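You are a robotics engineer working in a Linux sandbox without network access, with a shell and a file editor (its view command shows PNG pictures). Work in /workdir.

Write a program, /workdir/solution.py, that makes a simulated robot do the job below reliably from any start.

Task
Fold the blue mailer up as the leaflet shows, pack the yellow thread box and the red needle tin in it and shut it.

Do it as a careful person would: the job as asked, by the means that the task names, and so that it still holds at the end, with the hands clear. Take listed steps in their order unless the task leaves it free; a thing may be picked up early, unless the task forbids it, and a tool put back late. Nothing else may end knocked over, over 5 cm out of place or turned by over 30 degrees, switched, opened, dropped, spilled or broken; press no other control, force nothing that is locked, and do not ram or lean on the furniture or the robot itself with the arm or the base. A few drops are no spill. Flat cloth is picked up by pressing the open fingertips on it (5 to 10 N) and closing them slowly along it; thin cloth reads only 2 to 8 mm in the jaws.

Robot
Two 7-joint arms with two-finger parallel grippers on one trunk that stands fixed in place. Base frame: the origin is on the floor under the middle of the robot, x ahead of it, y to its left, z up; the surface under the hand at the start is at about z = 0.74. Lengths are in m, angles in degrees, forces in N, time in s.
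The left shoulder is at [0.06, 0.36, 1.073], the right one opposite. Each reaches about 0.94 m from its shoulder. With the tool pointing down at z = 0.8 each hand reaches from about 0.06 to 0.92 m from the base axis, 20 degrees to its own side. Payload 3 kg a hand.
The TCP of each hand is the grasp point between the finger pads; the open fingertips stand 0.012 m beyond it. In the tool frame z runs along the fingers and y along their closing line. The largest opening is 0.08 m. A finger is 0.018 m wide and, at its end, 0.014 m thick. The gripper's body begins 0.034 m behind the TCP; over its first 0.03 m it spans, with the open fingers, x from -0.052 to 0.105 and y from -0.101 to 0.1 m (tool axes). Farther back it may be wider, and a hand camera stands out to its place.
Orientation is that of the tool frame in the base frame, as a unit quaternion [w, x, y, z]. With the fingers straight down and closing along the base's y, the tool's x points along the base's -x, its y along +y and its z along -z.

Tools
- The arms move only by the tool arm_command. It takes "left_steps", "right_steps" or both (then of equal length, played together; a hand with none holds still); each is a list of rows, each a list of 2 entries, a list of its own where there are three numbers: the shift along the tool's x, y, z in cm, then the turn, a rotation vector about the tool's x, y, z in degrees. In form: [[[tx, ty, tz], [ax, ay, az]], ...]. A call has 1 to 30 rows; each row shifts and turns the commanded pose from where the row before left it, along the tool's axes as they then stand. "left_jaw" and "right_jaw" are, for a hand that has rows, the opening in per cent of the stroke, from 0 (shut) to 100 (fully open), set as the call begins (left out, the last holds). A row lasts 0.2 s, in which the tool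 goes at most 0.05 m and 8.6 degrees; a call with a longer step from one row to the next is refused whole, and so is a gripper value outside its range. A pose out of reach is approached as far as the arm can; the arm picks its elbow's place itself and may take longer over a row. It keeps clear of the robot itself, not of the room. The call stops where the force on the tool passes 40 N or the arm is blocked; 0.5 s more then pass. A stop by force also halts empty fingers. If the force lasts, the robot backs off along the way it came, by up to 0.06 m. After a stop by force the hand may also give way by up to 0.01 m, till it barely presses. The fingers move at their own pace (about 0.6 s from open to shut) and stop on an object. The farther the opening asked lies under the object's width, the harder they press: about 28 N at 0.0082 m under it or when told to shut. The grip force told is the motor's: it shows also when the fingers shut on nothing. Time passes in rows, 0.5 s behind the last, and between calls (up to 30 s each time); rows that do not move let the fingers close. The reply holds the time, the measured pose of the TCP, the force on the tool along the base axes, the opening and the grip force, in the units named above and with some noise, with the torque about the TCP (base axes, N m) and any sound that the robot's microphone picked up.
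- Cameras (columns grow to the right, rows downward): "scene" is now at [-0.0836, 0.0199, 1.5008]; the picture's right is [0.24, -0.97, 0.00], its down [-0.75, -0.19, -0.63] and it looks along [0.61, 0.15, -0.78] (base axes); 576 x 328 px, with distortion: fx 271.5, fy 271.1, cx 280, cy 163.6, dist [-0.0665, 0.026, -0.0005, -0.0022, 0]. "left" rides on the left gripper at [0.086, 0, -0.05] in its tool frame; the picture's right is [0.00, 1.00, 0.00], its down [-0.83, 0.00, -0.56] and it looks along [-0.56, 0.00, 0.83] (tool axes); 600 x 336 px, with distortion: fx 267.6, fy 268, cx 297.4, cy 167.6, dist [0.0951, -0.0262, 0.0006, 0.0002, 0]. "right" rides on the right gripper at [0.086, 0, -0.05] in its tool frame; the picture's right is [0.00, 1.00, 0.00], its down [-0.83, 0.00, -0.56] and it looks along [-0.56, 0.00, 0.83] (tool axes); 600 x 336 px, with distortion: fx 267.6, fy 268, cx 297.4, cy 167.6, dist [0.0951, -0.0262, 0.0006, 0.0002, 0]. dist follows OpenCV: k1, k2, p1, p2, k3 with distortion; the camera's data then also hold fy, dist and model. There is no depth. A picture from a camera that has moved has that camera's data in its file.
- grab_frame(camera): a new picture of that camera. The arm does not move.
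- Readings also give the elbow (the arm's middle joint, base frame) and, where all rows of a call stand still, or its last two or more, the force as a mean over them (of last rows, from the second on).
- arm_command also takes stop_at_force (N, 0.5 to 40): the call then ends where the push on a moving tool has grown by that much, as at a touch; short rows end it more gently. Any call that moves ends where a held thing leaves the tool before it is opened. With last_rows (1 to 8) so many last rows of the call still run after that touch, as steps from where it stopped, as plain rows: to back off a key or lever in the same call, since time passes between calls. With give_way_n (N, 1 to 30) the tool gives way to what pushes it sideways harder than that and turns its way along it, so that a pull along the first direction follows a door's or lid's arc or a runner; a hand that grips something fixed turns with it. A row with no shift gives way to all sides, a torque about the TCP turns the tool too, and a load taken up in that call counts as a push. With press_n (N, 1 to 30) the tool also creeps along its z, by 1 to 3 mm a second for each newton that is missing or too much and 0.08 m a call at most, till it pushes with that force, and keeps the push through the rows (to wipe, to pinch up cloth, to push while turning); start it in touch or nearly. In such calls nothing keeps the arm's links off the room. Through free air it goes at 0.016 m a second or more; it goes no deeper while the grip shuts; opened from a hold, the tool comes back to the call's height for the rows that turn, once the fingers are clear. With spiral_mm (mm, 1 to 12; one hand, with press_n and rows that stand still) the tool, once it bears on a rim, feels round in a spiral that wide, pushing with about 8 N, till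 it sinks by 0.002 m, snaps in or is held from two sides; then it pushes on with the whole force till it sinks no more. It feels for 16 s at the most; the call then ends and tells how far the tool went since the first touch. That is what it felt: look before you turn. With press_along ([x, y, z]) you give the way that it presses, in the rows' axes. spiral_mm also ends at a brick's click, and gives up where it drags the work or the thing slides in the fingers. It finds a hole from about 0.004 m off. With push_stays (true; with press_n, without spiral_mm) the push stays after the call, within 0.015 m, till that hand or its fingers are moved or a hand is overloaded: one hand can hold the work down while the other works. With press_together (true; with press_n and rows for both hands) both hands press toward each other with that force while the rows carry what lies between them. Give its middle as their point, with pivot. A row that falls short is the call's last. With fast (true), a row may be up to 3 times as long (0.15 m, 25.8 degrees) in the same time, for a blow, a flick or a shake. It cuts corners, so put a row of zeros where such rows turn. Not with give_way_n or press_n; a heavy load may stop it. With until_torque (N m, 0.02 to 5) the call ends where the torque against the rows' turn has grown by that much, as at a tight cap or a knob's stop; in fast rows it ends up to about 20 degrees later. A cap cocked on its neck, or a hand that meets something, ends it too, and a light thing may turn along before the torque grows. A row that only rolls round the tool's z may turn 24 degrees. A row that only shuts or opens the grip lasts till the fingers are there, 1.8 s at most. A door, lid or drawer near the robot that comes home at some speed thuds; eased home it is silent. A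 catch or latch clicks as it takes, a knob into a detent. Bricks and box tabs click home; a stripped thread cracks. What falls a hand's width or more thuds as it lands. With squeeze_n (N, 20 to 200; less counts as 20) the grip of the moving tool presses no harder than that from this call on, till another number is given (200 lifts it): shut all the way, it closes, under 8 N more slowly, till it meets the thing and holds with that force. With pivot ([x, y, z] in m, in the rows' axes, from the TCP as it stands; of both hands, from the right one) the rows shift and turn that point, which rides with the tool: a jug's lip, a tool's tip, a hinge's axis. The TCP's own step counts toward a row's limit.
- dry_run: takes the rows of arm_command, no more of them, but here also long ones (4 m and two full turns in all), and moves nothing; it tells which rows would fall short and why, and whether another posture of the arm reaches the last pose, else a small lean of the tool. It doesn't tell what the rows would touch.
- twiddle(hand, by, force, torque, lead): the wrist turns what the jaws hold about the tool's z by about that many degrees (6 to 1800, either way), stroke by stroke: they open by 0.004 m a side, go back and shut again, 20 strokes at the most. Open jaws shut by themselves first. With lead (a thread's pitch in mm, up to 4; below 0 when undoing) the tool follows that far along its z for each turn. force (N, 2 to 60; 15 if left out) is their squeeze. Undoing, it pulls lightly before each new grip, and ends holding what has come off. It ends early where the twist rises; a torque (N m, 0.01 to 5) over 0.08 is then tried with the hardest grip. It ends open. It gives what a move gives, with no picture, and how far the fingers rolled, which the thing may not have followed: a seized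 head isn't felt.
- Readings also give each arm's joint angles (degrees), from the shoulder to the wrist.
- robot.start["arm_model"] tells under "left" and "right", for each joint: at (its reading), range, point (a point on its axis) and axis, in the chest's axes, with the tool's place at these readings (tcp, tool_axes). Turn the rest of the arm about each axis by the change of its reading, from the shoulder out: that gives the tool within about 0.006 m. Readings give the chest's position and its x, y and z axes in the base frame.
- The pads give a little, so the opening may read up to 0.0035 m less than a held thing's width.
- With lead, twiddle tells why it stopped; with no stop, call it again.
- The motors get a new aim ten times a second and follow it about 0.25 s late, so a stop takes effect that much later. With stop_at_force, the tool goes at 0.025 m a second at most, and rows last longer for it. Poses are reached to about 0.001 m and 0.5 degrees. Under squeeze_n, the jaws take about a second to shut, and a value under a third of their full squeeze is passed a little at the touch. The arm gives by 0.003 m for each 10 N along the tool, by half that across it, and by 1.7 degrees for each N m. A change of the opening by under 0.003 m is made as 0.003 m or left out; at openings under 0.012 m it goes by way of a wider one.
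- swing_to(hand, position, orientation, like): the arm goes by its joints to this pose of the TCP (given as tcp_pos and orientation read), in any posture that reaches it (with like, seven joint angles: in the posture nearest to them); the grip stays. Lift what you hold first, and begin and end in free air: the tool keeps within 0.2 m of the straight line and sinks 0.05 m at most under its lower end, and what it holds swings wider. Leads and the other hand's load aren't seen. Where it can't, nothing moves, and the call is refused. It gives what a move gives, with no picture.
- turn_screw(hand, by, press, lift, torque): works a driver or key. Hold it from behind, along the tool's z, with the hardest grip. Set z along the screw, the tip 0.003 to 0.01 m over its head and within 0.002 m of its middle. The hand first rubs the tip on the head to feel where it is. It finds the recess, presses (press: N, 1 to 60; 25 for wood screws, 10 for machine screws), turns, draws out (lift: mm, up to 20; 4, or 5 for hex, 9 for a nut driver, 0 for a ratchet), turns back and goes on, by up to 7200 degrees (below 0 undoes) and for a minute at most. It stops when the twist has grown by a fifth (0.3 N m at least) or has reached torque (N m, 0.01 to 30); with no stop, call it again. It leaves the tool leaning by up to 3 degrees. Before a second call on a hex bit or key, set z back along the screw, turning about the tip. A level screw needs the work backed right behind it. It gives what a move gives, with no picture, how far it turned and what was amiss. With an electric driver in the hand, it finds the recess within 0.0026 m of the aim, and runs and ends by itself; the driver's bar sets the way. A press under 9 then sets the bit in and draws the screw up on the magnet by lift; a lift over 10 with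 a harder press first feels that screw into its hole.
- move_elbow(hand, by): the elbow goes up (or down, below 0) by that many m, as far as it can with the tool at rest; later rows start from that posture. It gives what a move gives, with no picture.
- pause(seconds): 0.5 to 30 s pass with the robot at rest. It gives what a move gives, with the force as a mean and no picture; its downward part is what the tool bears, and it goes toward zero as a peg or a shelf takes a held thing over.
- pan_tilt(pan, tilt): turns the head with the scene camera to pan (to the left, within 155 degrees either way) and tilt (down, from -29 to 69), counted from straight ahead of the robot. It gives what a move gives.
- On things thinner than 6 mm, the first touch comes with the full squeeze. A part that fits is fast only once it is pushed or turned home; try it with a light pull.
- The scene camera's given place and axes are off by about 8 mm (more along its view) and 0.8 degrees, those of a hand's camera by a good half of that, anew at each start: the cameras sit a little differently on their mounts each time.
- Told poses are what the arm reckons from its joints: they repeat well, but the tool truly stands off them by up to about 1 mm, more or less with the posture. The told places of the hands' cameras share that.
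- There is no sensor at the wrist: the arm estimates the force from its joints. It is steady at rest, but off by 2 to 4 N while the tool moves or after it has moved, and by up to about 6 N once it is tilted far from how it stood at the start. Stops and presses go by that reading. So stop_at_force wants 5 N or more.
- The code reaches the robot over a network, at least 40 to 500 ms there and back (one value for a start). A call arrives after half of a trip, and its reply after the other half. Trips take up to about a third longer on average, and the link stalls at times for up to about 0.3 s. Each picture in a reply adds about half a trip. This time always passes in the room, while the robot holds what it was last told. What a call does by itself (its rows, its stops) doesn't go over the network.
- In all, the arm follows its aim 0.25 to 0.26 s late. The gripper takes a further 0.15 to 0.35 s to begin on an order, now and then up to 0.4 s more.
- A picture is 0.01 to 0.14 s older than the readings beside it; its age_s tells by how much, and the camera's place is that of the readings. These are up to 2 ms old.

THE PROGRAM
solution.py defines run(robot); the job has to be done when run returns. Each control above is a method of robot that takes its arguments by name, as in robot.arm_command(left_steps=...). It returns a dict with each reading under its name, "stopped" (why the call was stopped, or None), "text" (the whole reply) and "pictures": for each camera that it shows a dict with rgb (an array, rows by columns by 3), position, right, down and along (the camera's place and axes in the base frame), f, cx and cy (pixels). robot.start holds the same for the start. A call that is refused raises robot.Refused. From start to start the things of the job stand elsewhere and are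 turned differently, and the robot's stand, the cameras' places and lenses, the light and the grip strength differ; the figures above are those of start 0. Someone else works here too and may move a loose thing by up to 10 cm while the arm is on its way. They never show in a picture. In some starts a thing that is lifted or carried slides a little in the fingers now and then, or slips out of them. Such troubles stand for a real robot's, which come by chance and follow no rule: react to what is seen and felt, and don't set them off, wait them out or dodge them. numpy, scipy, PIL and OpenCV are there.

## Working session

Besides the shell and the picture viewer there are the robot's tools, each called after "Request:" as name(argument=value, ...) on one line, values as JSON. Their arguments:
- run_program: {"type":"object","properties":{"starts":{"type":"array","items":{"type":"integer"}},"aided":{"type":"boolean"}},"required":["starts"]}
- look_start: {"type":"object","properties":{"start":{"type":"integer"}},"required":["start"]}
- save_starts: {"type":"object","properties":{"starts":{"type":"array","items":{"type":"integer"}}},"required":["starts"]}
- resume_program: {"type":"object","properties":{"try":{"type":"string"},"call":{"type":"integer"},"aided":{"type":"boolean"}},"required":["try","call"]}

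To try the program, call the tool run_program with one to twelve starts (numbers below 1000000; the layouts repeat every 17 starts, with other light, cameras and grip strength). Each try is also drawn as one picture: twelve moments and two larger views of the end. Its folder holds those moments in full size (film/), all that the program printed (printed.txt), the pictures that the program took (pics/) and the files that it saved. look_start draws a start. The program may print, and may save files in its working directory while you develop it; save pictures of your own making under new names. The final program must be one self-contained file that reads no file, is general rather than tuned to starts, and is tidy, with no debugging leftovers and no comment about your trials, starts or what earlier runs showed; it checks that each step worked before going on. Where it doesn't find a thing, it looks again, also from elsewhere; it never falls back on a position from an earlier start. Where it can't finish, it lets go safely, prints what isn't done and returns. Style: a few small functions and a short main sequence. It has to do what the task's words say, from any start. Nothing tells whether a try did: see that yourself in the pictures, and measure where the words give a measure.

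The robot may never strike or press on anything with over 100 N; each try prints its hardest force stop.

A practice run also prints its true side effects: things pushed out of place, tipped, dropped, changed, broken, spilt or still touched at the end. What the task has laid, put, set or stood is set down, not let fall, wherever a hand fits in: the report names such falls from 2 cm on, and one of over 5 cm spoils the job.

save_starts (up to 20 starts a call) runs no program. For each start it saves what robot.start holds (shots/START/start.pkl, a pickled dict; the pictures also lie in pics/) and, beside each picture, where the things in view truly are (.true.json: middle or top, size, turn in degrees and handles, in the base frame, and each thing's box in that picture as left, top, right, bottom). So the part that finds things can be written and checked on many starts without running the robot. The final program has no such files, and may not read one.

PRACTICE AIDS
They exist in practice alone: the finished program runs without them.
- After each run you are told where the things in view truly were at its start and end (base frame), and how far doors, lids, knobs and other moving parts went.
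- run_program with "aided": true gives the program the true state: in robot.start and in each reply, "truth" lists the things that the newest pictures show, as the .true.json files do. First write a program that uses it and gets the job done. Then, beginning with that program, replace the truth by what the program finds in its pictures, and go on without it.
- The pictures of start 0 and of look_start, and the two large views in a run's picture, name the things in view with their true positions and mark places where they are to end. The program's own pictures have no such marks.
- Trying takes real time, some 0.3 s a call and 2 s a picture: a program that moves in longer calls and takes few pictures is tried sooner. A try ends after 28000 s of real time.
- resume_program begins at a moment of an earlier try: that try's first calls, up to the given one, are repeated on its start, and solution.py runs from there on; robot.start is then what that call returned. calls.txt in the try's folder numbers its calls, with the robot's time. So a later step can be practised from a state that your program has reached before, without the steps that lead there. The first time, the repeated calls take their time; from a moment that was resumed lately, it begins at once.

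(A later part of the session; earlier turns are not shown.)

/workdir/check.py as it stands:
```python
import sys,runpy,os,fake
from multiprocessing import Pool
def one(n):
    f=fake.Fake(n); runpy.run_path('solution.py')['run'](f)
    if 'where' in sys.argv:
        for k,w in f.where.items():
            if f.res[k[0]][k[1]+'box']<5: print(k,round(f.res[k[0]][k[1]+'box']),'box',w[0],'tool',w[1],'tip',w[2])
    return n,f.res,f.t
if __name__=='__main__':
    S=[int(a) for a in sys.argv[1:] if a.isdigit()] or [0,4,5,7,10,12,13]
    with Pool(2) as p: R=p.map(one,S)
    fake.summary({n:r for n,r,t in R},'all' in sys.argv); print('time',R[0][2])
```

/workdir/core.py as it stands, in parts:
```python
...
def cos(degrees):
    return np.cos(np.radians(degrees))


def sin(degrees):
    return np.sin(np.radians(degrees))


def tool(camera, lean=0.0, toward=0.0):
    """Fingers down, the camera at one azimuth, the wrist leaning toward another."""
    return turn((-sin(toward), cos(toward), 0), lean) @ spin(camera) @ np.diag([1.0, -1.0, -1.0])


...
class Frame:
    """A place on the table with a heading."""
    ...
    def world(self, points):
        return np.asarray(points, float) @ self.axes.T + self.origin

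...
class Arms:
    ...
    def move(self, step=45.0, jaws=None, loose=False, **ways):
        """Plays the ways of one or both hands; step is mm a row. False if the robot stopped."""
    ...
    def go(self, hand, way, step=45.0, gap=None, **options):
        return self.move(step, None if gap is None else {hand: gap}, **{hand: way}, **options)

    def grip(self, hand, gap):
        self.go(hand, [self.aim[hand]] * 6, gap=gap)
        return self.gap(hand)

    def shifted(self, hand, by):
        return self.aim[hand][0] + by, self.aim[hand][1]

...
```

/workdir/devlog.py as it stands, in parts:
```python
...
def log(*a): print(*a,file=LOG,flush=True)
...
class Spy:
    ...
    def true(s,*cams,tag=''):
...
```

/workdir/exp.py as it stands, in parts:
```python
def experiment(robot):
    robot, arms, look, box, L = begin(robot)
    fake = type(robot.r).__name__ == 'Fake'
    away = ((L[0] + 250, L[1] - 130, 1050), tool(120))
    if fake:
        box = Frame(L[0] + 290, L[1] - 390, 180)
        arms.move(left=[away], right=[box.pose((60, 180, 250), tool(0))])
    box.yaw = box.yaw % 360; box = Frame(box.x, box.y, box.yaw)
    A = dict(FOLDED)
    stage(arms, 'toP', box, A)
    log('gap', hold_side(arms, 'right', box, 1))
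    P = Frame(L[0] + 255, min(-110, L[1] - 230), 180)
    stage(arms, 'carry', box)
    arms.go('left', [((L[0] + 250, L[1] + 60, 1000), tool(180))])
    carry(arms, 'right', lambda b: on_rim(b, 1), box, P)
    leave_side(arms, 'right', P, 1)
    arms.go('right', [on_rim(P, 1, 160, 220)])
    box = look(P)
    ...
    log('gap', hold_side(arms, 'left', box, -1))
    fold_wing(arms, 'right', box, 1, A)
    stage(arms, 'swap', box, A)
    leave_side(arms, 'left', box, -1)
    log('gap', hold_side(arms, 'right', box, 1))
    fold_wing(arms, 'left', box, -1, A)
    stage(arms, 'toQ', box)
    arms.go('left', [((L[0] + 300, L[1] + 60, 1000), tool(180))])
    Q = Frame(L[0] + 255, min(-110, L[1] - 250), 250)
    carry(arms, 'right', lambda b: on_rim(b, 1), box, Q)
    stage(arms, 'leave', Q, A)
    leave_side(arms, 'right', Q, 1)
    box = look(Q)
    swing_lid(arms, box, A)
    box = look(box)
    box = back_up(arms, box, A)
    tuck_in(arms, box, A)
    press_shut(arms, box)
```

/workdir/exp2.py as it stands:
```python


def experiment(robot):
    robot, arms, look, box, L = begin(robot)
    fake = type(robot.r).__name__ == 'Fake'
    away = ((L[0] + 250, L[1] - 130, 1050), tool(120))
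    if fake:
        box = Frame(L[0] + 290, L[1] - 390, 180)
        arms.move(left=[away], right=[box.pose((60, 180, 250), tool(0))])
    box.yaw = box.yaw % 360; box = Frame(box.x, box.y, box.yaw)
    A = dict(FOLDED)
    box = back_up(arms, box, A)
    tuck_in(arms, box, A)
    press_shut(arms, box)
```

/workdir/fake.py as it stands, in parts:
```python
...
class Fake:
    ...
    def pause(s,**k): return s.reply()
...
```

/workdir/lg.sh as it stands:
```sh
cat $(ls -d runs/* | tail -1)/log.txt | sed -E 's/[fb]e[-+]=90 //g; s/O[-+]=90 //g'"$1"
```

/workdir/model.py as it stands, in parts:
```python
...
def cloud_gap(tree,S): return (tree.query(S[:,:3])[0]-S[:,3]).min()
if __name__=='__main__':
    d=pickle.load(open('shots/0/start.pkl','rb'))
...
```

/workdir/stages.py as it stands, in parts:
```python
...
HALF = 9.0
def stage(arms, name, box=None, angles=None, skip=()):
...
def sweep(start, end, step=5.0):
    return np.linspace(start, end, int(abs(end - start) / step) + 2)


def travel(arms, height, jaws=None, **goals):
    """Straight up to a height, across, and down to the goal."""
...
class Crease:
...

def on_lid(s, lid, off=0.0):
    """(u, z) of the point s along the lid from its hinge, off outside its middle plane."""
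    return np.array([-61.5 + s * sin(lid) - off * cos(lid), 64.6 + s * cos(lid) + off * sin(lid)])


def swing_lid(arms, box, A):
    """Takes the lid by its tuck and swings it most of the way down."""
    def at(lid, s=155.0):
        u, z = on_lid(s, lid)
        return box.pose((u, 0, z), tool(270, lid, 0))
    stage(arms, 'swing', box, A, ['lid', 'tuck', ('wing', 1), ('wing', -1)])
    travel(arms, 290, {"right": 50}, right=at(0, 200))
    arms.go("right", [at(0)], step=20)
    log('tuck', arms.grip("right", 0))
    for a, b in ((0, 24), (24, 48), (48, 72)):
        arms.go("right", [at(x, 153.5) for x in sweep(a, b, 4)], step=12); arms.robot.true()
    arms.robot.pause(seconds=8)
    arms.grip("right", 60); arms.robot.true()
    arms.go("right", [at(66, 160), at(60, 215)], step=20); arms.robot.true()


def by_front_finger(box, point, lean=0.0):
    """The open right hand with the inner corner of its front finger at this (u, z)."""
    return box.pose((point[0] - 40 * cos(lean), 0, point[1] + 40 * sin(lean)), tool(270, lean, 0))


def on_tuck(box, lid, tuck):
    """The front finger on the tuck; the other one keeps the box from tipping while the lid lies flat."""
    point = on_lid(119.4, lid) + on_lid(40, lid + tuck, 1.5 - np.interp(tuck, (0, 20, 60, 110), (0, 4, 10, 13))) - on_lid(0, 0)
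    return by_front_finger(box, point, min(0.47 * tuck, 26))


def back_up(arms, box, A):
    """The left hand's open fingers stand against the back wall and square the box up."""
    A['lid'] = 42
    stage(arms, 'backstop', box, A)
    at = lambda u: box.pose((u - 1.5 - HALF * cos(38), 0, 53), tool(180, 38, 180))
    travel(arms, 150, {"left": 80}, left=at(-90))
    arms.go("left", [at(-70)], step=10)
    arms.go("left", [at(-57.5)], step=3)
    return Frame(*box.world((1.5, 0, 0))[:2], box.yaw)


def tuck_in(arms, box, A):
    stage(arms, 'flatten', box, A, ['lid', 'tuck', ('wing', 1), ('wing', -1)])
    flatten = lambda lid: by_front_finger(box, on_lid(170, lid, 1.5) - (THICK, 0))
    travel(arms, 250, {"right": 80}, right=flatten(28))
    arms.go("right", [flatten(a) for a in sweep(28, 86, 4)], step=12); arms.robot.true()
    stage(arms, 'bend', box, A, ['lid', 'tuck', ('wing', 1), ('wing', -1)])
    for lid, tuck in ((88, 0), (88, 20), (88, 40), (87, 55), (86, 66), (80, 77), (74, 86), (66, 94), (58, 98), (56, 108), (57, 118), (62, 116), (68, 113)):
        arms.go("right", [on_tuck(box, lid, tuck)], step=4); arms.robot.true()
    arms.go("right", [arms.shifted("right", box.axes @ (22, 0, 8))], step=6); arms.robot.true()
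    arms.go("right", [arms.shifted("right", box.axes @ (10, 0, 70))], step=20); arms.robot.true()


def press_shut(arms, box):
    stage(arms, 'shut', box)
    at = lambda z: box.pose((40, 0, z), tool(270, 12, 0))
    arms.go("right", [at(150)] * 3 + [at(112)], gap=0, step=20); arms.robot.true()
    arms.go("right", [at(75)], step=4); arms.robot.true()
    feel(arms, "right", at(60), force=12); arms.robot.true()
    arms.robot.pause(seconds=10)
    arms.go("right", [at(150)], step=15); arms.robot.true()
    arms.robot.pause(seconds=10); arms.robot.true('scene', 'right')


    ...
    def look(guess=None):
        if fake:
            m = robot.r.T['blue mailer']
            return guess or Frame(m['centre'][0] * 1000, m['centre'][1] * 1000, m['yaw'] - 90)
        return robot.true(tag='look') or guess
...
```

```bash
cd /workdir && sh lg.sh '; s/[TIW][-+]=[0-9]+ ?//g'
```

```text
  1 TRUE look [ 609. -145.    1.] dyaw -109 tilt 0 F=90 B=91 Lid=42 
== backstop
  2  550s L -98.4,0.6,52.6 f-1,-0,1 g80.0 
  3  552s L -78.9,0.6,51.7 f-0,1,1 g80.0 
  4  554s L -67.1,0.0,52.4 f-1,1,0 g80.0 
== flatten
  5  557s R -36.4,-0.6,215.9 f1,0,-0 g79.6 
  6  561s R 55.6,-1.2,78.7 f0,-0,2 g79.6 
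  7 TRUE  [ 3.9 -0.3  2. ] dyaw 0 tilt 0 F=90 B=91 Lid=84 Tuck=2 
== bend
  8  562s R 58.3,-0.7,72.0 f-1,1,1 g79.6 
  9 TRUE  [ 6.1 -0.6  2. ] dyaw 0 tilt 0 F=90 B=91 Lid=86 Tuck=2 
 10  564s R 57.1,-0.8,64.0 f1,-1,8 g80.0 
 11 TRUE  [4.8 0.1 3. ] dyaw 0 tilt 2 F=90 B=91 Lid=88 Tuck=20 
 12  565s R 49.9,0.2,58.2 f2,-2,12 g80.0 
 13 TRUE  [ 1.  -1.2  4. ] dyaw 2 tilt 2 F=91 B=91 Lid=87 Tuck=45 
 14  566s R 45.0,0.7,57.8 f8,1,14 g80.0 
 15 TRUE  [-7.2  1.2  8. ] dyaw 0 tilt 7 F=91 B=91 Lid=87 Tuck=50 
 16  568s L -73.2,0.8,53.2 f-8,0,1 g80.0 R 40.1,1.3,57.2 f16,-3,14 g80.0 
 17 TRUE  [-8.5  1.8  7. ] dyaw 0 tilt 5 F=91 B=91 Lid=86 Tuck=55 
 18  569s L -75.7,1.5,52.7 f-11,0,1 g80.0 R 33.4,1.1,61.3 f13,0,-2 g80.0 
 19 TRUE  [-9.4  1.5  4. ] dyaw 0 tilt 3 F=91 B=91 Lid=86 Tuck=61 
 20  571s L -75.3,1.4,52.5 f-10,0,0 g80.0 R 27.3,0.3,73.9 f11,-1,2 g80.0 
 21 TRUE  [-6.3  1.5  1. ] dyaw 0 tilt 0 F=91 B=91 Lid=86 Tuck=62 
 22  573s L -70.6,0.4,52.3 f-6,0,0 g80.0 R 16.3,-0.5,89.7 f5,-1,1 g80.0 
 23 TRUE  [-1.8  0.9  1. ] dyaw 0 tilt 0 F=91 B=91 Lid=87 Tuck=32 
 24  575s R 10.5,-0.8,104.7 f1,1,-0 g80.0 
 25 TRUE  [0.1 1.6 1. ] dyaw 0 tilt 0 F=91 B=91 Lid=81 Tuck=32 
 26  576s R 1.9,-0.6,107.5 f2,-0,1 g79.6 
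 27 TRUE  [0.1 1.6 1. ] dyaw 0 tilt 0 F=91 B=91 Lid=80 Tuck=32 
 28  577s R -5.3,-0.6,106.4 f1,1,1 g79.6 
 29 TRUE  [0.1 1.6 1. ] dyaw 0 tilt 0 F=91 B=91 Lid=80 Tuck=32 
 30  579s R -1.5,-0.9,98.1 f-3,-0,0 g79.6 
 31 TRUE  [3.2 1.6 1. ] dyaw 0 tilt 0 F=91 B=91 Lid=84 Tuck=32 
 32  580s R -0.1,-0.8,91.3 f-5,-1,10 g78.5 
 33 TRUE  [3.2 1.6 2. ] dyaw 0 tilt 0 F=91 B=91 Lid=87 Tuck=28 
 34  582s R 23.2,-0.4,95.1 f-2,1,1 g79.6 
 35 TRUE  [5.1 2.3 1. ] dyaw -1 tilt 0 F=91 B=91 Lid=85 Tuck=27 
 36  584s R 33.2,-1.0,164.0 f-0,-1,-1 g79.6 
 37 TRUE  [5.1 2.3 1. ] dyaw -1 tilt 0 F=91 B=91 Lid=54 Tuck=27 
== shut
 38  586s R 40.3,-1.3,111.2 f-0,0,2 g0.0 
 39 TRUE  [0.1 1.6 1. ] dyaw 0 tilt 0 F=91 B=91 Lid=68 Tuck=27 
 40  589s R 40.8,-1.0,74.8 f1,-1,1 g0.0 
 41 TRUE  [1.  1.9 1. ] dyaw 0 tilt 0 F=91 B=91 Lid=86 Tuck=27 
 42  591s R 40.8,-0.9,71.6 f1,-1,3 g0.0 STOP row 9 (right hand): changed by as much as was asked
 43 TRUE  [1.  1.9 1. ] dyaw 0 tilt 0 F=91 B=91 Lid=88 Tuck=25 
 45  604s R 40.6,-0.6,149.6 f-0,-1,-1 g0.0 
 46 TRUE  [1.  1.9 1. ] dyaw 0 tilt 0 F=91 B=91 Lid=55 Tuck=25 
 49 TRUE  [1.  1.9 1. ] dyaw 0 tilt 0 F=91 B=91 Lid=55 Tuck=25 
```

```bash
cd /workdir && python3 - <<'E'
s=open('stages.py').read()
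a=s.index('def on_tuck'); b=s.index('def back_up')
s=s[:a]+'''def on_tuck(box, lid, tuck, reach, give):
    """The front finger on the tuck; the other one keeps the box from tipping while the lid lies flat."""
    point = on_lid(119.4, lid) + on_lid(reach, lid + tuck, 1.5 - give) - on_lid(0, 0)
    return by_front_finger(box, point, min(0.42 * tuck, 23))


'''+s[b:]
a=s.index("    for lid, tuck in ((88, 0)"); b=s.index('    arms.go("right", [arms.shifted("right", box.axes @ (22, 0, 8))]')
s=s[:a]+'''    for lid, tuck, give in ((88, 0, 0), (88, 20, 4), (88, 40, 7), (87, 55, 9), (84, 68, 10)):
        arms.go("right", [on_tuck(box, lid, tuck, 38, give)], step=4); arms.robot.true()
    arms.robot.pause(seconds=10)
    arms.go("right", [on_tuck(box, *p) for p in ((88, 45, 42, 0), (86, 35, 45, 0), (70, 35, 45, 0), (50, 30, 45, 0))], step=10); arms.robot.true()
    for lid, tuck, give in ((58, 42, 0), (63, 56, 2), (64, 70, 5), (62, 82, 7), (56, 92, 8), (50, 104, 9), (52, 116, 10), (60, 116, 10), (67, 113, 10)):
        arms.go("right", [on_tuck(box, lid, tuck, 45, give)], step=4); arms.robot.true()
'''+s[b:]
open('stages.py','w').write(s)
E
cat core.py devlog.py stages.py exp2.py > solution.py
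```

```text
(no output)
```

Request:
resume_program(try="056_start8", call=279, aided=true)

```text
start 8: the program ran to its end; ended at 633 s after 54 calls; force stops 0; side effects: none; picture: runs/060_start8/film.png
truly, at the start (base frame, m): blue mailer middle [0.589, -0.159, 0.741], turned 85.0 degrees; yellow thread box middle [0.545, 0.286, 0.754], turned 113.0 degrees; blue mailer inside top [0.585, -0.159, 0.743], turned 85.0 degrees; red needle tin middle [0.626, 0.325, 0.753], turned 120.0 degrees; mailer leaflet middle [0.328, 0.241, 0.873], turned 93.0 degrees; blue mailer front wall middle [0.681, -0.166, 0.741], turned to 0.0 degrees (shut 90.0, open 0.0); blue mailer back wall middle [0.496, -0.152, 0.741], turned to -0.0 degrees (shut 90.0, open 0.0); blue mailer left outer wall middle [0.578, -0.289, 0.741], turned to 0.0 degrees (shut 90.0, open 0.0); blue mailer left front ear middle [0.67, -0.288, 0.741], turned to -0.0 degrees (shut 90.0, open 0.0); blue mailer right outer wall middle [0.599, -0.029, 0.741], turned to 0.0 degrees (shut 90.0, open 0.0); blue mailer left wall top middle [0.576, -0.323, 0.741], turned to 0.0 degrees (shut 90.0, open 0.0); blue mailer left back ear middle [0.488, -0.274, 0.741], turned to 0.0 degrees (shut 90.0, open 0.0); posting tray middle [0.586, 0.305, 0.746], turned 116.0 degrees; blue mailer right front ear middle [0.69, -0.044, 0.741], turned to -0.0 degrees (shut 90.0, open 0.0); blue mailer right back ear middle [0.507, -0.03, 0.741], turned to 0.0 degrees (shut 90.0, open 0.0); blue mailer right wall top middle [0.602, 0.005, 0.741], turned to 0.0 degrees (shut 90.0, open 0.0)
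truly, at the end (base frame, m): blue mailer middle [0.61, -0.147, 0.741], turned -19.0 degrees; yellow thread box middle [0.648, -0.159, 0.753], turned -109.0 degrees; blue mailer back wall middle [0.629, -0.09, 0.773], turned to 91.2 degrees (shut 90.0, open 0.0); blue mailer tuck flap middle [0.588, -0.211, 0.874], turned to 29.4 degrees (shut 90.0, open 0.0); blue mailer lid middle [0.613, -0.137, 0.838], turned to 54.7 degrees (shut 90.0, open 0.0); blue mailer left lid wing middle [0.527, -0.122, 0.819], turned to 90.4 degrees (shut 90.0, open 0.0); blue mailer left wall top middle [0.52, -0.117, 0.805], turned to 81.4 degrees (shut 90.0, open 0.0); blue mailer left outer wall middle [0.517, -0.115, 0.773], turned to 89.6 degrees (shut 90.0, open 0.0); blue mailer front wall middle [0.59, -0.205, 0.773], turned to 90.7 degrees (shut 90.0, open 0.0); brush tray middle [0.365, -0.077, 0.576], turned 90.0 degrees; posting tray middle [0.586, 0.305, 0.746], turned 116.0 degrees; felt buffing ring middle [0.265, -0.03, 0.589], turned 90.0 degrees; worn brush ring middle [0.265, -0.124, 0.589], turned 90.0 degrees; carrier tray middle [0.36, 0.175, 0.583], turned 90.0 degrees; mailer leaflet middle [0.324, 0.247, 0.873], turned 92.0 degrees; t-shirt pile board middle [0.345, -0.345, 0.573], turned 90.0 degrees
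truly, parts that move: blue mailer front wall turns from 90 (shut) to 0 (open) degrees: 0 at the start, 0 to 91.3 on the way, 90.7 at the end; blue mailer back wall turns from 90 (shut) to 0 (open) degrees: -0 at the start, -0 to 91.3 on the way, 91.2 at the end; blue mailer left outer wall turns from 90 (shut) to 0 (open) degrees: 0 at the start, 0 to 89.6 on the way, 89.6 at the end; blue mailer left front ear turns from 90 (shut) to 0 (open) degrees: -0 at the start, -0 to -0 on the way, -0 at the end; blue mailer right outer wall turns from 90 (shut) to 0 (open) degrees: 0 at the start, 0 to 89.6 on the way, 89.6 at the end; blue mailer left wall top turns from 90 (shut) to 0 (open) degrees: 0 at the start, 0 to 81.4 on the way, 81.4 at the end; blue mailer left back ear turns from 90 (shut) to 0 (open) degrees: 0 at the start, 0 to 0 on the way, 0 at the end; blue mailer right front ear turns from 90 (shut) to 0 (open) degrees: -0 at the start, -0 to -0 on the way, -0 at the end
```

```bash
cd /workdir && sh lg.sh '; s/[TIW][-+]=[0-9]+ ?//g'
```

```text
  1 TRUE look [ 609. -145.    1.] dyaw -109 tilt 0 F=90 B=91 Lid=42 
== backstop
  2  551s L -99.7,-0.5,53.2 f0,1,0 g80.0 
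  3  552s L -79.4,-0.2,51.8 f-2,1,2 g80.0 
  4  554s L -67.8,-0.2,52.4 f-2,-0,0 g80.0 
== flatten
  5  557s R -36.8,-0.7,215.4 f1,0,-0 g79.6 
  6  561s R 55.1,-0.9,78.2 f1,0,1 g79.6 
  7 TRUE  [ 2.9 -0.6  1. ] dyaw 0 tilt 0 F=90 B=91 Lid=84 Tuck=2 
== bend
  8  562s R 56.8,-0.9,71.9 f-1,2,1 g79.6 
  9 TRUE  [ 3.9 -0.3  1. ] dyaw 0 tilt 0 F=90 B=91 Lid=86 Tuck=2 
 10  564s R 54.6,-0.7,64.0 f2,-1,8 g80.0 
 11 TRUE  [ 2.9 -0.6  3. ] dyaw 0 tilt 1 F=90 B=91 Lid=88 Tuck=19 
 12  565s R 48.1,0.1,58.6 f3,-2,14 g79.8 
 13 TRUE  [1.7 0.  2. ] dyaw 1 tilt 1 F=91 B=91 Lid=87 Tuck=44 
 14  566s R 42.8,0.3,58.7 f10,0,16 g80.0 
 15 TRUE  [-4.   1.2  5. ] dyaw 0 tilt 4 F=91 B=91 Lid=86 Tuck=52 
 16  568s L -73.6,0.9,53.0 f-9,1,0 g80.0 R 37.9,0.8,58.7 f16,-1,9 g80.0 
 17 TRUE  [-6.3  1.5  2. ] dyaw 0 tilt 1 F=91 B=91 Lid=86 Tuck=56 
 19  582s R 35.4,-0.1,159.2 f0,1,-2 g79.6 
 20 TRUE  [0.4 0.7 1. ] dyaw 0 tilt 0 F=91 B=91 Lid=54 Tuck=36 
 21  585s R 47.2,-1.0,133.6 f-0,2,-0 g79.8 
 22 TRUE  [0.4 0.7 1. ] dyaw 0 tilt 0 F=91 B=91 Lid=60 Tuck=36 
 23  587s R 47.7,-1.0,112.7 f0,1,1 g79.6 
 24 TRUE  [-0.6  0.3  1. ] dyaw 0 tilt 0 F=91 B=91 Lid=69 Tuck=40 
 25  588s R 39.3,-1.0,99.1 f1,0,2 g80.0 
 26 TRUE  [-0.6  0.3  1. ] dyaw 0 tilt 0 F=91 B=91 Lid=75 Tuck=41 
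 27  590s R 29.8,-0.4,97.0 f3,1,0 g80.0 
 28 TRUE  [-0.6  0.3  1. ] dyaw 0 tilt 0 F=91 B=91 Lid=79 Tuck=39 
 29  592s R 19.4,-1.0,105.6 f2,2,-1 g80.0 
 30 TRUE  [-0.6  0.3  1. ] dyaw 0 tilt 0 F=91 B=91 Lid=78 Tuck=36 
 31  593s R 6.9,-0.8,113.2 f3,1,-1 g80.0 
 32 TRUE  [-0.6  0.3  1. ] dyaw 0 tilt 0 F=91 B=91 Lid=76 Tuck=35 
 33  595s R -3.1,-0.4,108.3 f2,2,0 g79.6 
 34 TRUE  [0.1 1.6 1. ] dyaw 0 tilt 0 F=91 B=91 Lid=78 Tuck=35 
 35  596s R 0.4,-0.6,95.4 f0,2,2 g79.6 
 36 TRUE  [2.3 1.3 1. ] dyaw 0 tilt 0 F=91 B=91 Lid=85 Tuck=35 
 37  598s R 1.9,-0.7,88.2 f-4,0,14 g78.1 
 38 TRUE  [2.3 1.3 2. ] dyaw 0 tilt 0 F=91 B=91 Lid=87 Tuck=28 
 39  600s R 25.0,-1.4,90.0 f1,-0,3 g79.6 
 40 TRUE  [1.3 1.  1. ] dyaw 0 tilt 0 F=91 B=91 Lid=85 Tuck=28 
 41  602s R 35.1,-0.6,160.2 f-0,1,-2 g79.6 
 42 TRUE  [1.3 1.  1. ] dyaw 0 tilt 0 F=91 B=91 Lid=54 Tuck=30 
== shut
 43  604s R 41.1,-1.1,112.7 f1,-0,1 g0.0 
 44 TRUE  [0.1 1.6 1. ] dyaw 0 tilt 0 F=91 B=91 Lid=68 Tuck=30 
 45  606s R 42.1,-1.3,75.7 f0,1,1 g0.0 
 46 TRUE  [0.1 1.6 1. ] dyaw 0 tilt 0 F=91 B=91 Lid=86 Tuck=30 
 47  609s R 41.3,-1.4,71.9 f0,-1,3 g0.0 STOP row 8 (right hand): changed by as much as was asked
 48 TRUE  [0.1 1.6 1. ] dyaw 0 tilt 0 F=91 B=91 Lid=87 Tuck=29 
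 50  622s R 40.6,0.4,149.2 f-0,-0,-2 g0.0 
 51 TRUE  [0.1 1.6 1. ] dyaw 0 tilt 0 F=91 B=91 Lid=55 Tuck=29 
 54 TRUE  [0.1 1.6 1. ] dyaw 0 tilt 0 F=91 B=91 Lid=55 Tuck=29 
```

```bash
cd /workdir && python3 - <<'E'
s=open('stages.py').read()
a=s.index('def on_lid'); b=s.index('def press_shut')
s=s[:a]+'''LID = 119.4
LOOSE = ['lid', 'tuck', ('wing', 1), ('wing', -1)]


def along(length, angle, off=0.0):
    """(u, z) along a panel that leans forward by this angle, off outside its middle plane."""
    return np.array([length * sin(angle) - off * cos(angle), length * cos(angle) + off * sin(angle)])


def on_lid(length, lid, off=0.0):
    return (-61.5, 64.6) + along(length, lid, off)


def crease_tuck(arms, box, A):
    """Grips the tuck and bends it against the lid, which leans back so that the table bears the load."""
    def at(lid, tuck, out=18.0):
        u, z = on_lid(LID, lid) + along(out, lid + tuck)
        return box.pose((u, 0, z), tool(270, lid + tuck, 0))
    stage(arms, 'crease', box, A, LOOSE)
    travel(arms, 280, {"right": 60}, right=at(0, 0, 80))
    arms.go("right", [at(0, 0)], step=15)
    log('tuck', arms.grip("right", 0))
    for a, b in ((0, 30), (30, 60), (60, 90), (90, 114)):
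        arms.go("right", [at(-min(0.6 * t, 24), t) for t in sweep(a, b, 4)], step=8); arms.robot.true()
    arms.robot.pause(seconds=8)
    arms.go("right", [at(lid, 90 - lid) for lid in sweep(-24, 20, 4)], step=10); arms.robot.true()
    arms.grip("right", 50); arms.robot.true()
    arms.go("right", [at(20, 70, 75), (at(20, 70, 75)[0] + (0, 0, 90), at(20, 30)[1])], step=25); arms.robot.true()


def astride(box, lid, tuck, reach=38.0):
    """The pose and opening that put one fingertip on the lid and one on the tuck."""
    back, front = on_lid(LID - reach, lid, 1.5), on_lid(LID, lid) + along(reach, lid + tuck, 1.5)
    u, z = (back + front) / 2
    return box.pose((u, 0, z), tool(270, lid + tuck / 2 - 90, 0)), np.linalg.norm(front - back)


def back_up(arms, box, A):
    """The left hand's open fingers stand against the back wall and square the box up."""
    A['lid'] = 10
    stage(arms, 'backstop', box, A)
    at = lambda u: box.pose((u - 1.5 - HALF * cos(40), 0, 53), tool(180, 40, 180))
    travel(arms, 150, {"left": 80}, left=at(-100))
    arms.go("left", [at(-70)], step=10)
    arms.go("left", [at(-57.5)], step=3)
    return Frame(*box.world((1.5, 0, 0))[:2], box.yaw)


def tuck_in(arms, box, A):
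    stage(arms, 'push', box, A, LOOSE)
    def behind(lid, length):
        u, z = on_lid(length, lid, 1.5)
        return box.pose((u + 40, 0, z), tool(270))
    travel(arms, 240, {"right": 80}, right=behind(-5, 150))
    arms.go("right", [behind(-5, 102)], step=15); arms.robot.true()
    arms.go("right", [behind(a, np.interp(a, (10, 50), (102, 84))) for a in sweep(-5, 50, 4)], step=10); arms.robot.true()
    stage(arms, 'bend', box, A, LOOSE)
    for lid, tuck in ((50, 75), (51, 90), (52, 105), (54, 120), (61, 120), (68, 118)):
        pose, gap = astride(box, lid, tuck)
        arms.go("right", [pose] * 2, step=4, gap=gap); arms.robot.true()
    arms.go("right", [arms.aim["right"]] * 3, gap=60); arms.robot.true()
    arms.go("right", [arms.shifted("right", box.axes @ (35, 0, 60))], step=20); arms.robot.true()


'''+s[b:]
open('stages.py','w').write(s)
for f in ('exp.py','exp2.py'):
    s=open(f).read()
    s=s.replace("swing_lid(","crease_tuck(")
    if f=='exp2.py':
        s=s.replace("    box = back_up","    crease_tuck(arms, box, A)\n    box = look(box)\n    box = back_up")
    open(f,'w').write(s)
E
cat core.py devlog.py stages.py exp.py > solution.py; OMP_NUM_THREADS=1 python3 check.py 8 0 where | tail -22; cat core.py devlog.py stages.py exp2.py > solution.py
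```

```text
('place1', 'L') 3 box [15. 92. 65.] tool [ 13. -56. -42.] tip [-2. 37. 23.]
('place-1', 'L') 3 box [ 15. -95.  65.] tool [ 13.  56. -42.] tip [ -2. -39.  23.]
start         
toP           
carry         
pick1         
place1         Lbox=3(s8)
pick-1        
place-1        Lbox=3(s8)
holdL         
wing1         
swap          
wing-1        
toQ           
leave         
crease         Rerr=-54(s8) Rlim=0(s8)
backstop      
push           Rerr=-90(s8) Rlim=0(s8) hands=10(s8)
bend           hands=17(s8)
shut           hands=20(s8)
time 189.79999999999998
```

```bash
cd /workdir && cat model.py | head -70; cat > scan3.py <<'E'
import sys,runpy,fake,numpy as np,itertools,model as M
from multiprocessing import Pool
src=open('core.py').read()+open('devlog.py').read()+open('stages.py').read()
def one(a):
    n,dx,y,yaw,cam=a
    G={}; exec(src.replace('tool(270, lid','tool(%d, lid'%cam).replace('0, z), tool(270))','0, z), tool(%d))'%cam),G)
    f=fake.Fake(n); robot,arms,look,box,L=G['begin'](f); Q=G['Frame'](L[0]+dx,min(y,L[1]-250),yaw); A=dict(G['FOLDED'])
    arms.move(left=[((L[0]+300,L[1]+60,1000),G['tool'](180))],right=[G['on_rim'](G['Frame'](600,-200,180),1,140,100)])
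    arms.move(right=[G['on_rim'](Q,1,140,0)])
    G['crease_tuck'](arms,Q,A); j=f.j['right'].round()
    G['tuck_in'](arms,G['back_up'](arms,Q,A),A)
    o=[]
    for st,r in f.res.items():
        o+=[f'{st}:{k}={v:.0f}' for k,v in r.items() if st!='start' and v<fake.LIMS[k if k=='hands' else k[1:]] and k!='hands']
    return a,j,o
if __name__=='__main__':
    print(M.LO,M.HI)
    with Pool(2) as p:
        for r in p.imap(one,itertools.product([8],[230,290],[-110],[250,270,285],[270,90])): print(*r)
E
OMP_NUM_THREADS=1 python3 scan3.py
```

```text
"""Offline kinematic stand-in for the robot: IK, joint limits, clearances (dev only)."""
import numpy as np, pickle
from scipy.spatial.transform import Rotation as Rot
from scipy.spatial import cKDTree
def dh(a,d,al,th):
    ca,sa,ct,st=np.cos(al),np.sin(al),np.cos(th),np.sin(th)
    return np.array([[ct,-st,0,a],[st*ca,ct*ca,-sa,-d*sa],[st*sa,ct*sa,ca,d*ca],[0,0,0,1]])
P=np.pi/2
DH=[(0,.333,0),(0,0,-P),(0,.316,P),(.0825,0,P),(-.0825,.384,-P),(0,0,P),(.088,0,P)]
LO=np.array([-164,-99,-164,6,-164,-33,-209.]);HI=np.array([164,99,164,174,164,179,119.])
def sgn(h): s=1 if h=='right' else -1; return np.array([s,1,s,-1,s,-1,s])
def frames(h,j):
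    q=np.radians(np.array(j)*sgn(h)+[0,0,0,0,0,180,0])
    T=np.eye(4);T[:3,3]=[.06,.36 if h=='left' else -.36,.74];out=[]
    for (a,d,al),t in zip(DH,q): T=T@dh(a,d,al,t); out.append(T)
    out.append(T@dh(0,.207,0,np.pi)); return out
def ik(h,j,p,R,it=30):
    j=np.array(j,float)
    for _ in range(it):
        F=frames(h,j);T=F[-1]
        e=np.r_[p-T[:3,3],0.3*Rot.from_matrix(R@T[:3,:3].T).as_rotvec()]
        if np.linalg.norm(e)<2e-4: break
        J=np.array([np.r_[np.cross(f[:3,2],T[:3,3]-f[:3,3]),0.3*f[:3,2]]*s for f,s in zip(F[:7],sgn(h))]).T
        for k in range(2):
            dq=np.degrees(J.T@np.linalg.solve(J@J.T+1e-4*np.eye(6),e))
            bad=((j+dq>HI)|(j+dq<[-164,-99,-164,27,-164,-33,-209]))
            if not bad.any(): break
            J[:,bad]=0
        dq*=min(1,10/max(1e-9,abs(dq).max()))
        j=np.clip(j+dq,LO,HI)
    return j,np.linalg.norm(e)
def line(a,b,r,n): return [(*(np.array(a)+(np.array(b)-a)*t),r) for t in np.linspace(0,1,n)]
LINKS={1:line([0,0,-.06],[0,0,.06],.065,3)+line([0,0,0],[0,-.2,0],.06,5),
 2:line([0,0,-.2],[0,0,-.06],.06,4)+line([.0825,0,0],[.0825,.06,0],.055,2),
 3:line([0,0,0],[0,0,.06],.055,2)+line([-.0825,.06,0],[-.0825,.12,0],.06,2),
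 4:line([0,0,-.26],[0,0.02,-.2],.057,3)+line([0,.06,-.19],[0,.09,-.06],.035,6)+line([0,.05,0],[0,.08,0],.05,2),
 5:line([0,0,0],[0,0,.01],.05,1)+line([.088,-.01,0],[.088,.04,0],.047,3)+[(.044,0,0,.045)],
 6:line([0,0,.045],[0,0,.07],.044,2)}
def box(lo,hi,r):
    ax=[np.linspace(a+r,b-r,max(1,int(np.ceil((b-a-2*r)/(1.2*r)))+1)) for a,b in zip(lo,hi)]
    G=np.stack(np.meshgrid(*ax),-1).reshape(-1,3); return np.c_[G,np.full(len(G),r)]
BODY=np.vstack([box([-21,-101,-112],[21,101,-34],8),box([-52,-17,-83],[-20,17,-48],5),box([-20,-90,-150],[20,90,-110],15),
   [(93,0,-66,20)],line([25,0,-92],[80,0,-70],8,6)])/1000
def fingers(g):
    o=[]
    for s in (1,-1):
        for lo,hi in (([-9,0,-6],[9,14,12]),([-9,6,-16],[9,20,-6]),([-10,12,-34],[10,26,-16])):
            b=box(lo,hi,3); b[:,1]=s*(b[:,1]+g*500); o.append(b)
    return np.vstack(o)/1000
def spheres(h,j,g):
    F=frames(h,j);parts={}
    tf=lambda T,S:np.c_[np.array(S)[:,:3]@T[:3,:3].T+T[:3,3],np.array(S)[:,3]]
    parts['arm']=np.vstack([tf(F[k],S) for k,S in LINKS.items()]);parts['body']=tf(F[7],BODY);parts['fing']=tf(F[7],fingers(g))
    return parts
def gap(A,B):
    d=np.linalg.norm(A[:,None,:3]-B[None,:,:3],axis=2)-A[:,3:]-B[:,3]; return d.min()
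def leaflet_pts(c,yaw):
    t,y=np.meshgrid(np.linspace(0,1,30),np.linspace(-.21,.21,43))
    Q=np.stack([.096-.129*t,y,.265*t],-1).reshape(-1,3)
    return Q@Rot.from_euler('z',yaw-90,degrees=True).as_matrix().T+[c[0],c[1],.74]
def cloud_gap(tree,S): return (tree.query(S[:,:3])[0]-S[:,3]).min()
if __name__=='__main__':
    d=pickle.load(open('shots/0/start.pkl','rb'))
    for h in ('left','right'):
        T=frames(h,d[h+'_joint angles'])[-1]; print(T.round(3),d[h+'_tcp_pos'])
    print(frames('left',[10.9, 16.6, 13.0, 112.2, 69.3, 50.5, -114.1])[-1].round(3))
[-164.  -99. -164.    6. -164.  -33. -209.] [164.  99. 164. 174. 164. 179. 119.]
(8, 230, -110, 250, 270) [-49.  22.  49. 137. -95. -33. 118.] ['crease:Rerr=-47', 'crease:Rlim=0', 'push:Rerr=-84', 'push:Rlim=0']
(8, 230, -110, 250, 90) [ -53.   31.   61.  119. -141.  -32.  -13.] ['crease:Rlim=0', 'push:Rerr=-126', 'push:Rlim=0', 'bend:Rerr=-72', 'bend:Rlim=0']
(8, 230, -110, 270, 270) [-43.   3.  51. 132.  61.  57. -32.] []
(8, 230, -110, 270, 90) [ -78.   43.   91.  137.   11.   35. -179.] ['crease:Rlim=0']
(8, 230, -110, 285, 270) [-26.  11.  33. 121.  48.  67. -34.] ['backstop:Lleaf=8']
(8, 230, -110, 285, 90) [ -68.   45.   83.  124.    7.   51. -187.] ['crease:Rlim=0', 'backstop:Lleaf=8']
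(8, 290, -110, 250, 270) [-72.  23.  89. 135.  52.  24. -14.] ['crease:Rlim=3']
(8, 290, -110, 250, 90) [ -73.   37.   90.  138.   23.   15. -174.] ['crease:Rerr=-23', 'crease:Rlim=0']
(8, 290, -110, 270, 270) [-37.  15.  46. 121.  51.  54. -26.] []
(8, 290, -110, 270, 90) [ -66.   44.   81.  124.   10.   39. -179.] ['crease:Rlim=2']
(8, 290, -110, 285, 270) [-23.  22.  32. 108.  42.  68. -29.] []
(8, 290, -110, 285, 90) [ -56.   45.   73.  111.    9.   57. -188.] ['crease:Rlim=0']
```

```bash
cd /workdir && python3 - <<'E'
s=open('exp.py').read()
s=s.replace("Q = Frame(L[0] + 255, min(-110, L[1] - 250), 250)","Q = Frame(min(L[0] + 280, 660), min(-110, L[1] - 250), 270)")
open('exp.py','w').write(s)
a=s.index("    stage(arms, 'toP'"); b=s.index("    Q = Frame(")
open('exp2.py','w').write(s[:a]+s[b:])
E
cat core.py devlog.py stages.py exp.py > solution.py; OMP_NUM_THREADS=1 python3 check.py 8 4 12 7 | tail -9; cat core.py devlog.py stages.py exp2.py > solution.py
```

```text
wing-1         Lleaf=-2(s12)
toQ           
leave          Rerr=-27(s12) Rj4=27(s12)
crease         Rerr=-40(s12) Rj4=27(s12)
backstop      
push           hands=10(s4)
bend           hands=17(s12)
shut           hands=20(s12)
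time 189.79999999999998
```

Request:
resume_program(try="056_start8", call=260, aided=true)

```text
start 8: the program ran to its end; ended at 574 s after 35 calls; force stops 0; side effects: mend box lid is still touched; mend box flap is still touched; picture: runs/061_start8/film.png
truly, at the start (base frame, m): blue mailer middle [0.589, -0.159, 0.741], turned 85.0 degrees; yellow thread box middle [0.545, 0.286, 0.754], turned 113.0 degrees; blue mailer inside top [0.585, -0.159, 0.743], turned 85.0 degrees; red needle tin middle [0.626, 0.325, 0.753], turned 120.0 degrees; mailer leaflet middle [0.328, 0.241, 0.873], turned 93.0 degrees; blue mailer front wall middle [0.681, -0.166, 0.741], turned to 0.0 degrees (shut 90.0, open 0.0); blue mailer back wall middle [0.496, -0.152, 0.741], turned to -0.0 degrees (shut 90.0, open 0.0); blue mailer left outer wall middle [0.578, -0.289, 0.741], turned to 0.0 degrees (shut 90.0, open 0.0); blue mailer left front ear middle [0.67, -0.288, 0.741], turned to -0.0 degrees (shut 90.0, open 0.0); blue mailer right outer wall middle [0.599, -0.029, 0.741], turned to 0.0 degrees (shut 90.0, open 0.0); blue mailer left wall top middle [0.576, -0.323, 0.741], turned to 0.0 degrees (shut 90.0, open 0.0); blue mailer left back ear middle [0.488, -0.274, 0.741], turned to 0.0 degrees (shut 90.0, open 0.0); posting tray middle [0.586, 0.305, 0.746], turned 116.0 degrees; blue mailer right front ear middle [0.69, -0.044, 0.741], turned to -0.0 degrees (shut 90.0, open 0.0); blue mailer right back ear middle [0.507, -0.03, 0.741], turned to 0.0 degrees (shut 90.0, open 0.0); blue mailer right wall top middle [0.602, 0.005, 0.741], turned to 0.0 degrees (shut 90.0, open 0.0)
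truly, at the end (base frame, m): blue mailer middle [0.61, -0.14, 0.748], turned 1.0 degrees; yellow thread box middle [0.652, -0.133, 0.759], turned -91.0 degrees; blue mailer inside top [0.61, -0.135, 0.749], turned 1.0 degrees; red needle tin middle [0.581, -0.126, 0.757], turned -92.0 degrees; blue mailer tuck flap middle [0.61, -0.155, 0.905], turned to 72.0 degrees (shut 90.0, open 0.0); blue mailer lid middle [0.609, -0.1, 0.857], turned to 33.9 degrees (shut 90.0, open 0.0); blue mailer back wall middle [0.609, -0.075, 0.773], turned to 90.2 degrees (shut 90.0, open 0.0); blue mailer left lid wing middle [0.523, -0.122, 0.847], turned to 90.0 degrees (shut 90.0, open 0.0); blue mailer right lid wing middle [0.697, -0.12, 0.847], turned to 88.3 degrees (shut 90.0, open 0.0); blue mailer front wall middle [0.61, -0.197, 0.786], turned to 89.8 degrees (shut 90.0, open 0.0); blue mailer left wall top middle [0.514, -0.134, 0.811], turned to 81.4 degrees (shut 90.0, open 0.0); blue mailer right back ear middle [0.704, -0.101, 0.774], turned to 89.5 degrees (shut 90.0, open 0.0); blue mailer left inner wall middle [0.518, -0.137, 0.781], turned to 97.9 degrees (shut 90.0, open 0.0); blue mailer right inner wall middle [0.701, -0.135, 0.78], turned to 89.9 degrees (shut 90.0, open 0.0); blue mailer left front ear middle [0.515, -0.171, 0.782], turned to 89.5 degrees (shut 90.0, open 0.0); blue mailer left outer wall middle [0.511, -0.137, 0.78], turned to 89.6 degrees (shut 90.0, open 0.0)
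truly, parts that move: blue mailer front wall turns from 90 (shut) to 0 (open) degrees: 0 at the start, 0 to 89.8 on the way, 89.8 at the end; blue mailer back wall turns from 90 (shut) to 0 (open) degrees: -0 at the start, -0 to 91.2 on the way, 90.2 at the end; blue mailer left outer wall turns from 90 (shut) to 0 (open) degrees: 0 at the start, 0 to 90.4 on the way, 89.6 at the end; blue mailer left front ear turns from 90 (shut) to 0 (open) degrees: -0 at the start, -0 to 90 on the way, 89.5 at the end; blue mailer right outer wall turns from 90 (shut) to 0 (open) degrees: 0 at the start, 0 to 90.4 on the way, 89.6 at the end; blue mailer left wall top turns from 90 (shut) to 0 (open) degrees: 0 at the start, 0 to 81.6 on the way, 81.4 at the end; blue mailer left back ear turns from 90 (shut) to 0 (open) degrees: 0 at the start, 0 to 0 on the way, 0 at the end; blue mailer right front ear turns from 90 (shut) to 0 (open) degrees: -0 at the start, -0 to -0 on the way, -0 at the end
```

```bash
cd /workdir && sh lg.sh '; s/[TIW][-+]=[0-9]+ ?//g'
```

```text
  1 TRUE look [ 583. -106.    2.] dyaw -180 tilt 0 F=90 B=90 
  2  513s R 702.4,-148.0,36.6 f2,1,-1 g9.5 
== leave
  3  515s R 37.7,94.5,35.7 f-1,2,-1 g39.4 
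  4  517s R 37.9,224.8,140.7 f0,-0,-1 g39.4 
  5 TRUE look [0. 0. 1.] dyaw 0 tilt 0 F=90 B=90 
== crease
  6  521s R -61.8,-1.0,264.1 f-1,-1,-0 g59.5 
  7  523s R -61.4,-0.6,201.7 f-3,-1,-0 g59.5 
  8  525s R -61.6,-0.6,201.8 f-3,-1,-0 g2.9 
tuck 2.9
  9  528s R -95.1,-0.1,200.0 f2,-2,6 g2.9 
 10 TRUE  [-14.  -0.  11.] dyaw 0 tilt 9 F=90 B=90 Lid=2 Tuck=17 
 11  530s R -100.9,0.3,194.6 f-2,2,13 g2.9 
 12 TRUE  [-16.   1.  16.] dyaw 0 tilt 14 F=90 B=90 Lid=4 Tuck=46 
 13  533s R -95.3,0.5,186.9 f-2,-1,14 g2.9 
 14 TRUE  [-16.   1.  17.] dyaw 0 tilt 14 F=90 B=90 Lid=4 Tuck=78 
 15  536s R -94.7,0.3,179.5 f0,1,14 g2.9 
 16 TRUE  [-15.   1.  14.] dyaw 0 tilt 12 F=90 B=90 Tuck=103 
 18  548s R -3.2,0.0,176.4 f-2,1,2 g2.9 
 19 TRUE  [-4. -0.  1.] dyaw 0 tilt 0 F=90 B=91 Lid=20 Tuck=69 
 20  550s R -3.5,-0.1,176.4 f-1,-0,-0 g50.3 
 21 TRUE  [-4. -0.  1.] dyaw 0 tilt 0 F=90 B=91 Lid=7 Tuck=65 
 22  553s R 54.3,-0.5,266.0 f-1,0,-1 g50.3 
 23 TRUE  [-4. -0.  1.] dyaw 0 tilt 0 F=90 B=91 Lid=7 Tuck=61 
 24 TRUE look [-4. -0.  1.] dyaw 0 tilt 0 F=90 B=91 Lid=7 Tuck=61 
== backstop
 25  558s L -109.0,-1.3,52.3 f0,2,2 g80.0 
 26  560s L -79.5,-1.5,52.0 f-1,2,1 g80.0 
 27  562s L -68.1,-1.8,51.7 f-2,-0,2 g80.0 
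== push
 28  565s R -36.9,0.3,213.7 f-2,-1,-0 g80.0 
 29  566s R -32.0,-0.2,165.8 f1,1,2 g80.0 
 30 TRUE  [-0.5 -0.   1. ] dyaw 0 tilt 0 F=90 B=91 Lid=8 Tuck=102 
 31  570s R 42.8,1.1,125.1 f2,-2,14 g80.0 
 32 TRUE  [31.5  1.   2. ] dyaw 0 tilt 0 F=90 B=91 Lid=27 Tuck=64 
== bend
 33  572s R 30.6,1.4,129.0 f3,-2,22 g67.9 
 34 TRUE  [32.5  1.   4. ] dyaw 1 tilt 3 F=90 B=90 Lid=26 Tuck=67 
 35  574s R 28.0,2.0,124.0 f2,-4,20 g63.1 
TROUBLE a hand fell 10 mm short
```

```bash
cd /workdir && python3 - <<'E'
s=open('stages.py').read()
a=s.index('def tuck_in'); b=s.index('def press_shut')
s=s[:a]+'''def tuck_in(arms, box, A):
    stage(arms, 'push', box, A, LOOSE)
    def on_tuck(lid, tuck):
        u, z = on_lid(LID, lid) + along(40, lid + tuck, 1.5)
        return box.pose((u - 35, 0, z), tool(270))
    travel(arms, 240, {"right": 70}, right=on_tuck(5, 40))
    for lid, tuck in ((10, 62), (15, 78), (21, 92), (27, 106)):
        arms.go("right", [on_tuck(lid, tuck)], step=5); arms.robot.true()
    stage(arms, 'bend', box, A, LOOSE)
    for lid, tuck in ((30, 120), (40, 120), (50, 120), (60, 120), (68, 118)):
        pose, gap = astride(box, lid, tuck)
        arms.go("right", [pose] * 2, step=5, gap=gap); arms.robot.true()
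    arms.go("right", [arms.aim["right"]] * 3, gap=60); arms.robot.true()
    arms.go("right", [arms.shifted("right", box.axes @ (35, 0, 60))], step=20); arms.robot.true()


'''+s[b:]
open('stages.py','w').write(s)
s=open('exp.py').read()
a=s.index("    stage(arms, 'toP'"); b=s.index("    tuck_in(")
open('exp2.py','w').write(s[:a]+s[b:])
E
cat core.py devlog.py stages.py exp.py > solution.py; OMP_NUM_THREADS=1 python3 check.py 8 | tail -4; cat core.py devlog.py stages.py exp2.py > solution.py
```

```text
push           hands=13(s8)
bend           hands=16(s8)
shut           hands=20(s8)
time 190.40000000000003
```

Request:
resume_program(try="061_start8", call=287, aided=true)

```text
start 8: the program ran to its end; ended at 587 s after 25 calls; force stops 1, the hardest at 58 N; side effects: mend box flap is still touched; picture: runs/062_start8/film.png
truly, at the start (base frame, m): blue mailer middle [0.589, -0.159, 0.741], turned 85.0 degrees; yellow thread box middle [0.545, 0.286, 0.754], turned 113.0 degrees; blue mailer inside top [0.585, -0.159, 0.743], turned 85.0 degrees; red needle tin middle [0.626, 0.325, 0.753], turned 120.0 degrees; mailer leaflet middle [0.328, 0.241, 0.873], turned 93.0 degrees; blue mailer front wall middle [0.681, -0.166, 0.741], turned to 0.0 degrees (shut 90.0, open 0.0); blue mailer back wall middle [0.496, -0.152, 0.741], turned to -0.0 degrees (shut 90.0, open 0.0); blue mailer left outer wall middle [0.578, -0.289, 0.741], turned to 0.0 degrees (shut 90.0, open 0.0); blue mailer left front ear middle [0.67, -0.288, 0.741], turned to -0.0 degrees (shut 90.0, open 0.0); blue mailer right outer wall middle [0.599, -0.029, 0.741], turned to 0.0 degrees (shut 90.0, open 0.0); blue mailer left wall top middle [0.576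, -0.323, 0.741], turned to 0.0 degrees (shut 90.0, open 0.0); blue mailer left back ear middle [0.488, -0.274, 0.741], turned to 0.0 degrees (shut 90.0, open 0.0); posting tray middle [0.586, 0.305, 0.746], turned 116.0 degrees; blue mailer right front ear middle [0.69, -0.044, 0.741], turned to -0.0 degrees (shut 90.0, open 0.0); blue mailer right back ear middle [0.507, -0.03, 0.741], turned to 0.0 degrees (shut 90.0, open 0.0); blue mailer right wall top middle [0.602, 0.005, 0.741], turned to 0.0 degrees (shut 90.0, open 0.0)
truly, at the end (base frame, m): blue mailer middle [0.614, -0.122, 0.78], turned 1.0 degrees; red needle tin middle [0.587, -0.104, 0.778], turned -89.0 degrees; blue mailer tuck flap middle [0.614, -0.128, 0.881], turned to 71.2 degrees (shut 90.0, open 0.0); blue mailer front wall middle [0.614, -0.15, 0.842], turned to 91.2 degrees (shut 90.0, open 0.0); blue mailer lid middle [0.614, -0.068, 0.839], turned to 74.0 degrees (shut 90.0, open 0.0); blue mailer left lid wing middle [0.527, -0.088, 0.827], turned to 90.0 degrees (shut 90.0, open 0.0); blue mailer left wall top middle [0.519, -0.084, 0.829], turned to 81.4 degrees (shut 90.0, open 0.0); blue mailer right lid wing middle [0.701, -0.087, 0.827], turned to 88.9 degrees (shut 90.0, open 0.0); blue mailer left outer wall middle [0.516, -0.103, 0.804], turned to 89.6 degrees (shut 90.0, open 0.0); blue mailer right outer wall middle [0.713, -0.102, 0.804], turned to 89.6 degrees (shut 90.0, open 0.0); posting tray middle [0.586, 0.305, 0.746], turned 116.0 degrees; brush tray middle [0.365, -0.077, 0.576], turned 90.0 degrees; mailer leaflet middle [0.324, 0.247, 0.873], turned 92.0 degrees; carrier tray middle [0.36, 0.175, 0.583], turned 90.0 degrees; felt buffing ring middle [0.265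, -0.03, 0.589], turned 90.0 degrees; worn brush ring middle [0.265, -0.124, 0.589], turned 90.0 degrees
truly, parts that move: blue mailer front wall turns from 90 (shut) to 0 (open) degrees: 0 at the start, 0 to 91.2 on the way, 91.2 at the end; blue mailer back wall turns from 90 (shut) to 0 (open) degrees: -0 at the start, -0 to 91.2 on the way, 88.8 at the end; blue mailer left outer wall turns from 90 (shut) to 0 (open) degrees: 0 at the start, 0 to 89.6 on the way, 89.6 at the end; blue mailer left front ear turns from 90 (shut) to 0 (open) degrees: -0 at the start, -0 to -0 on the way, -0 at the end; blue mailer right outer wall turns from 90 (shut) to 0 (open) degrees: 0 at the start, 0 to 89.6 on the way, 89.6 at the end; blue mailer left wall top turns from 90 (shut) to 0 (open) degrees: 0 at the start, 0 to 81.4 on the way, 81.4 at the end; blue mailer left back ear turns from 90 (shut) to 0 (open) degrees: 0 at the start, 0 to 0 on the way, 0 at the end; blue mailer right front ear turns from 90 (shut) to 0 (open) degrees: -0 at the start, -0 to 89.6 on the way, 89.6 at the end
```

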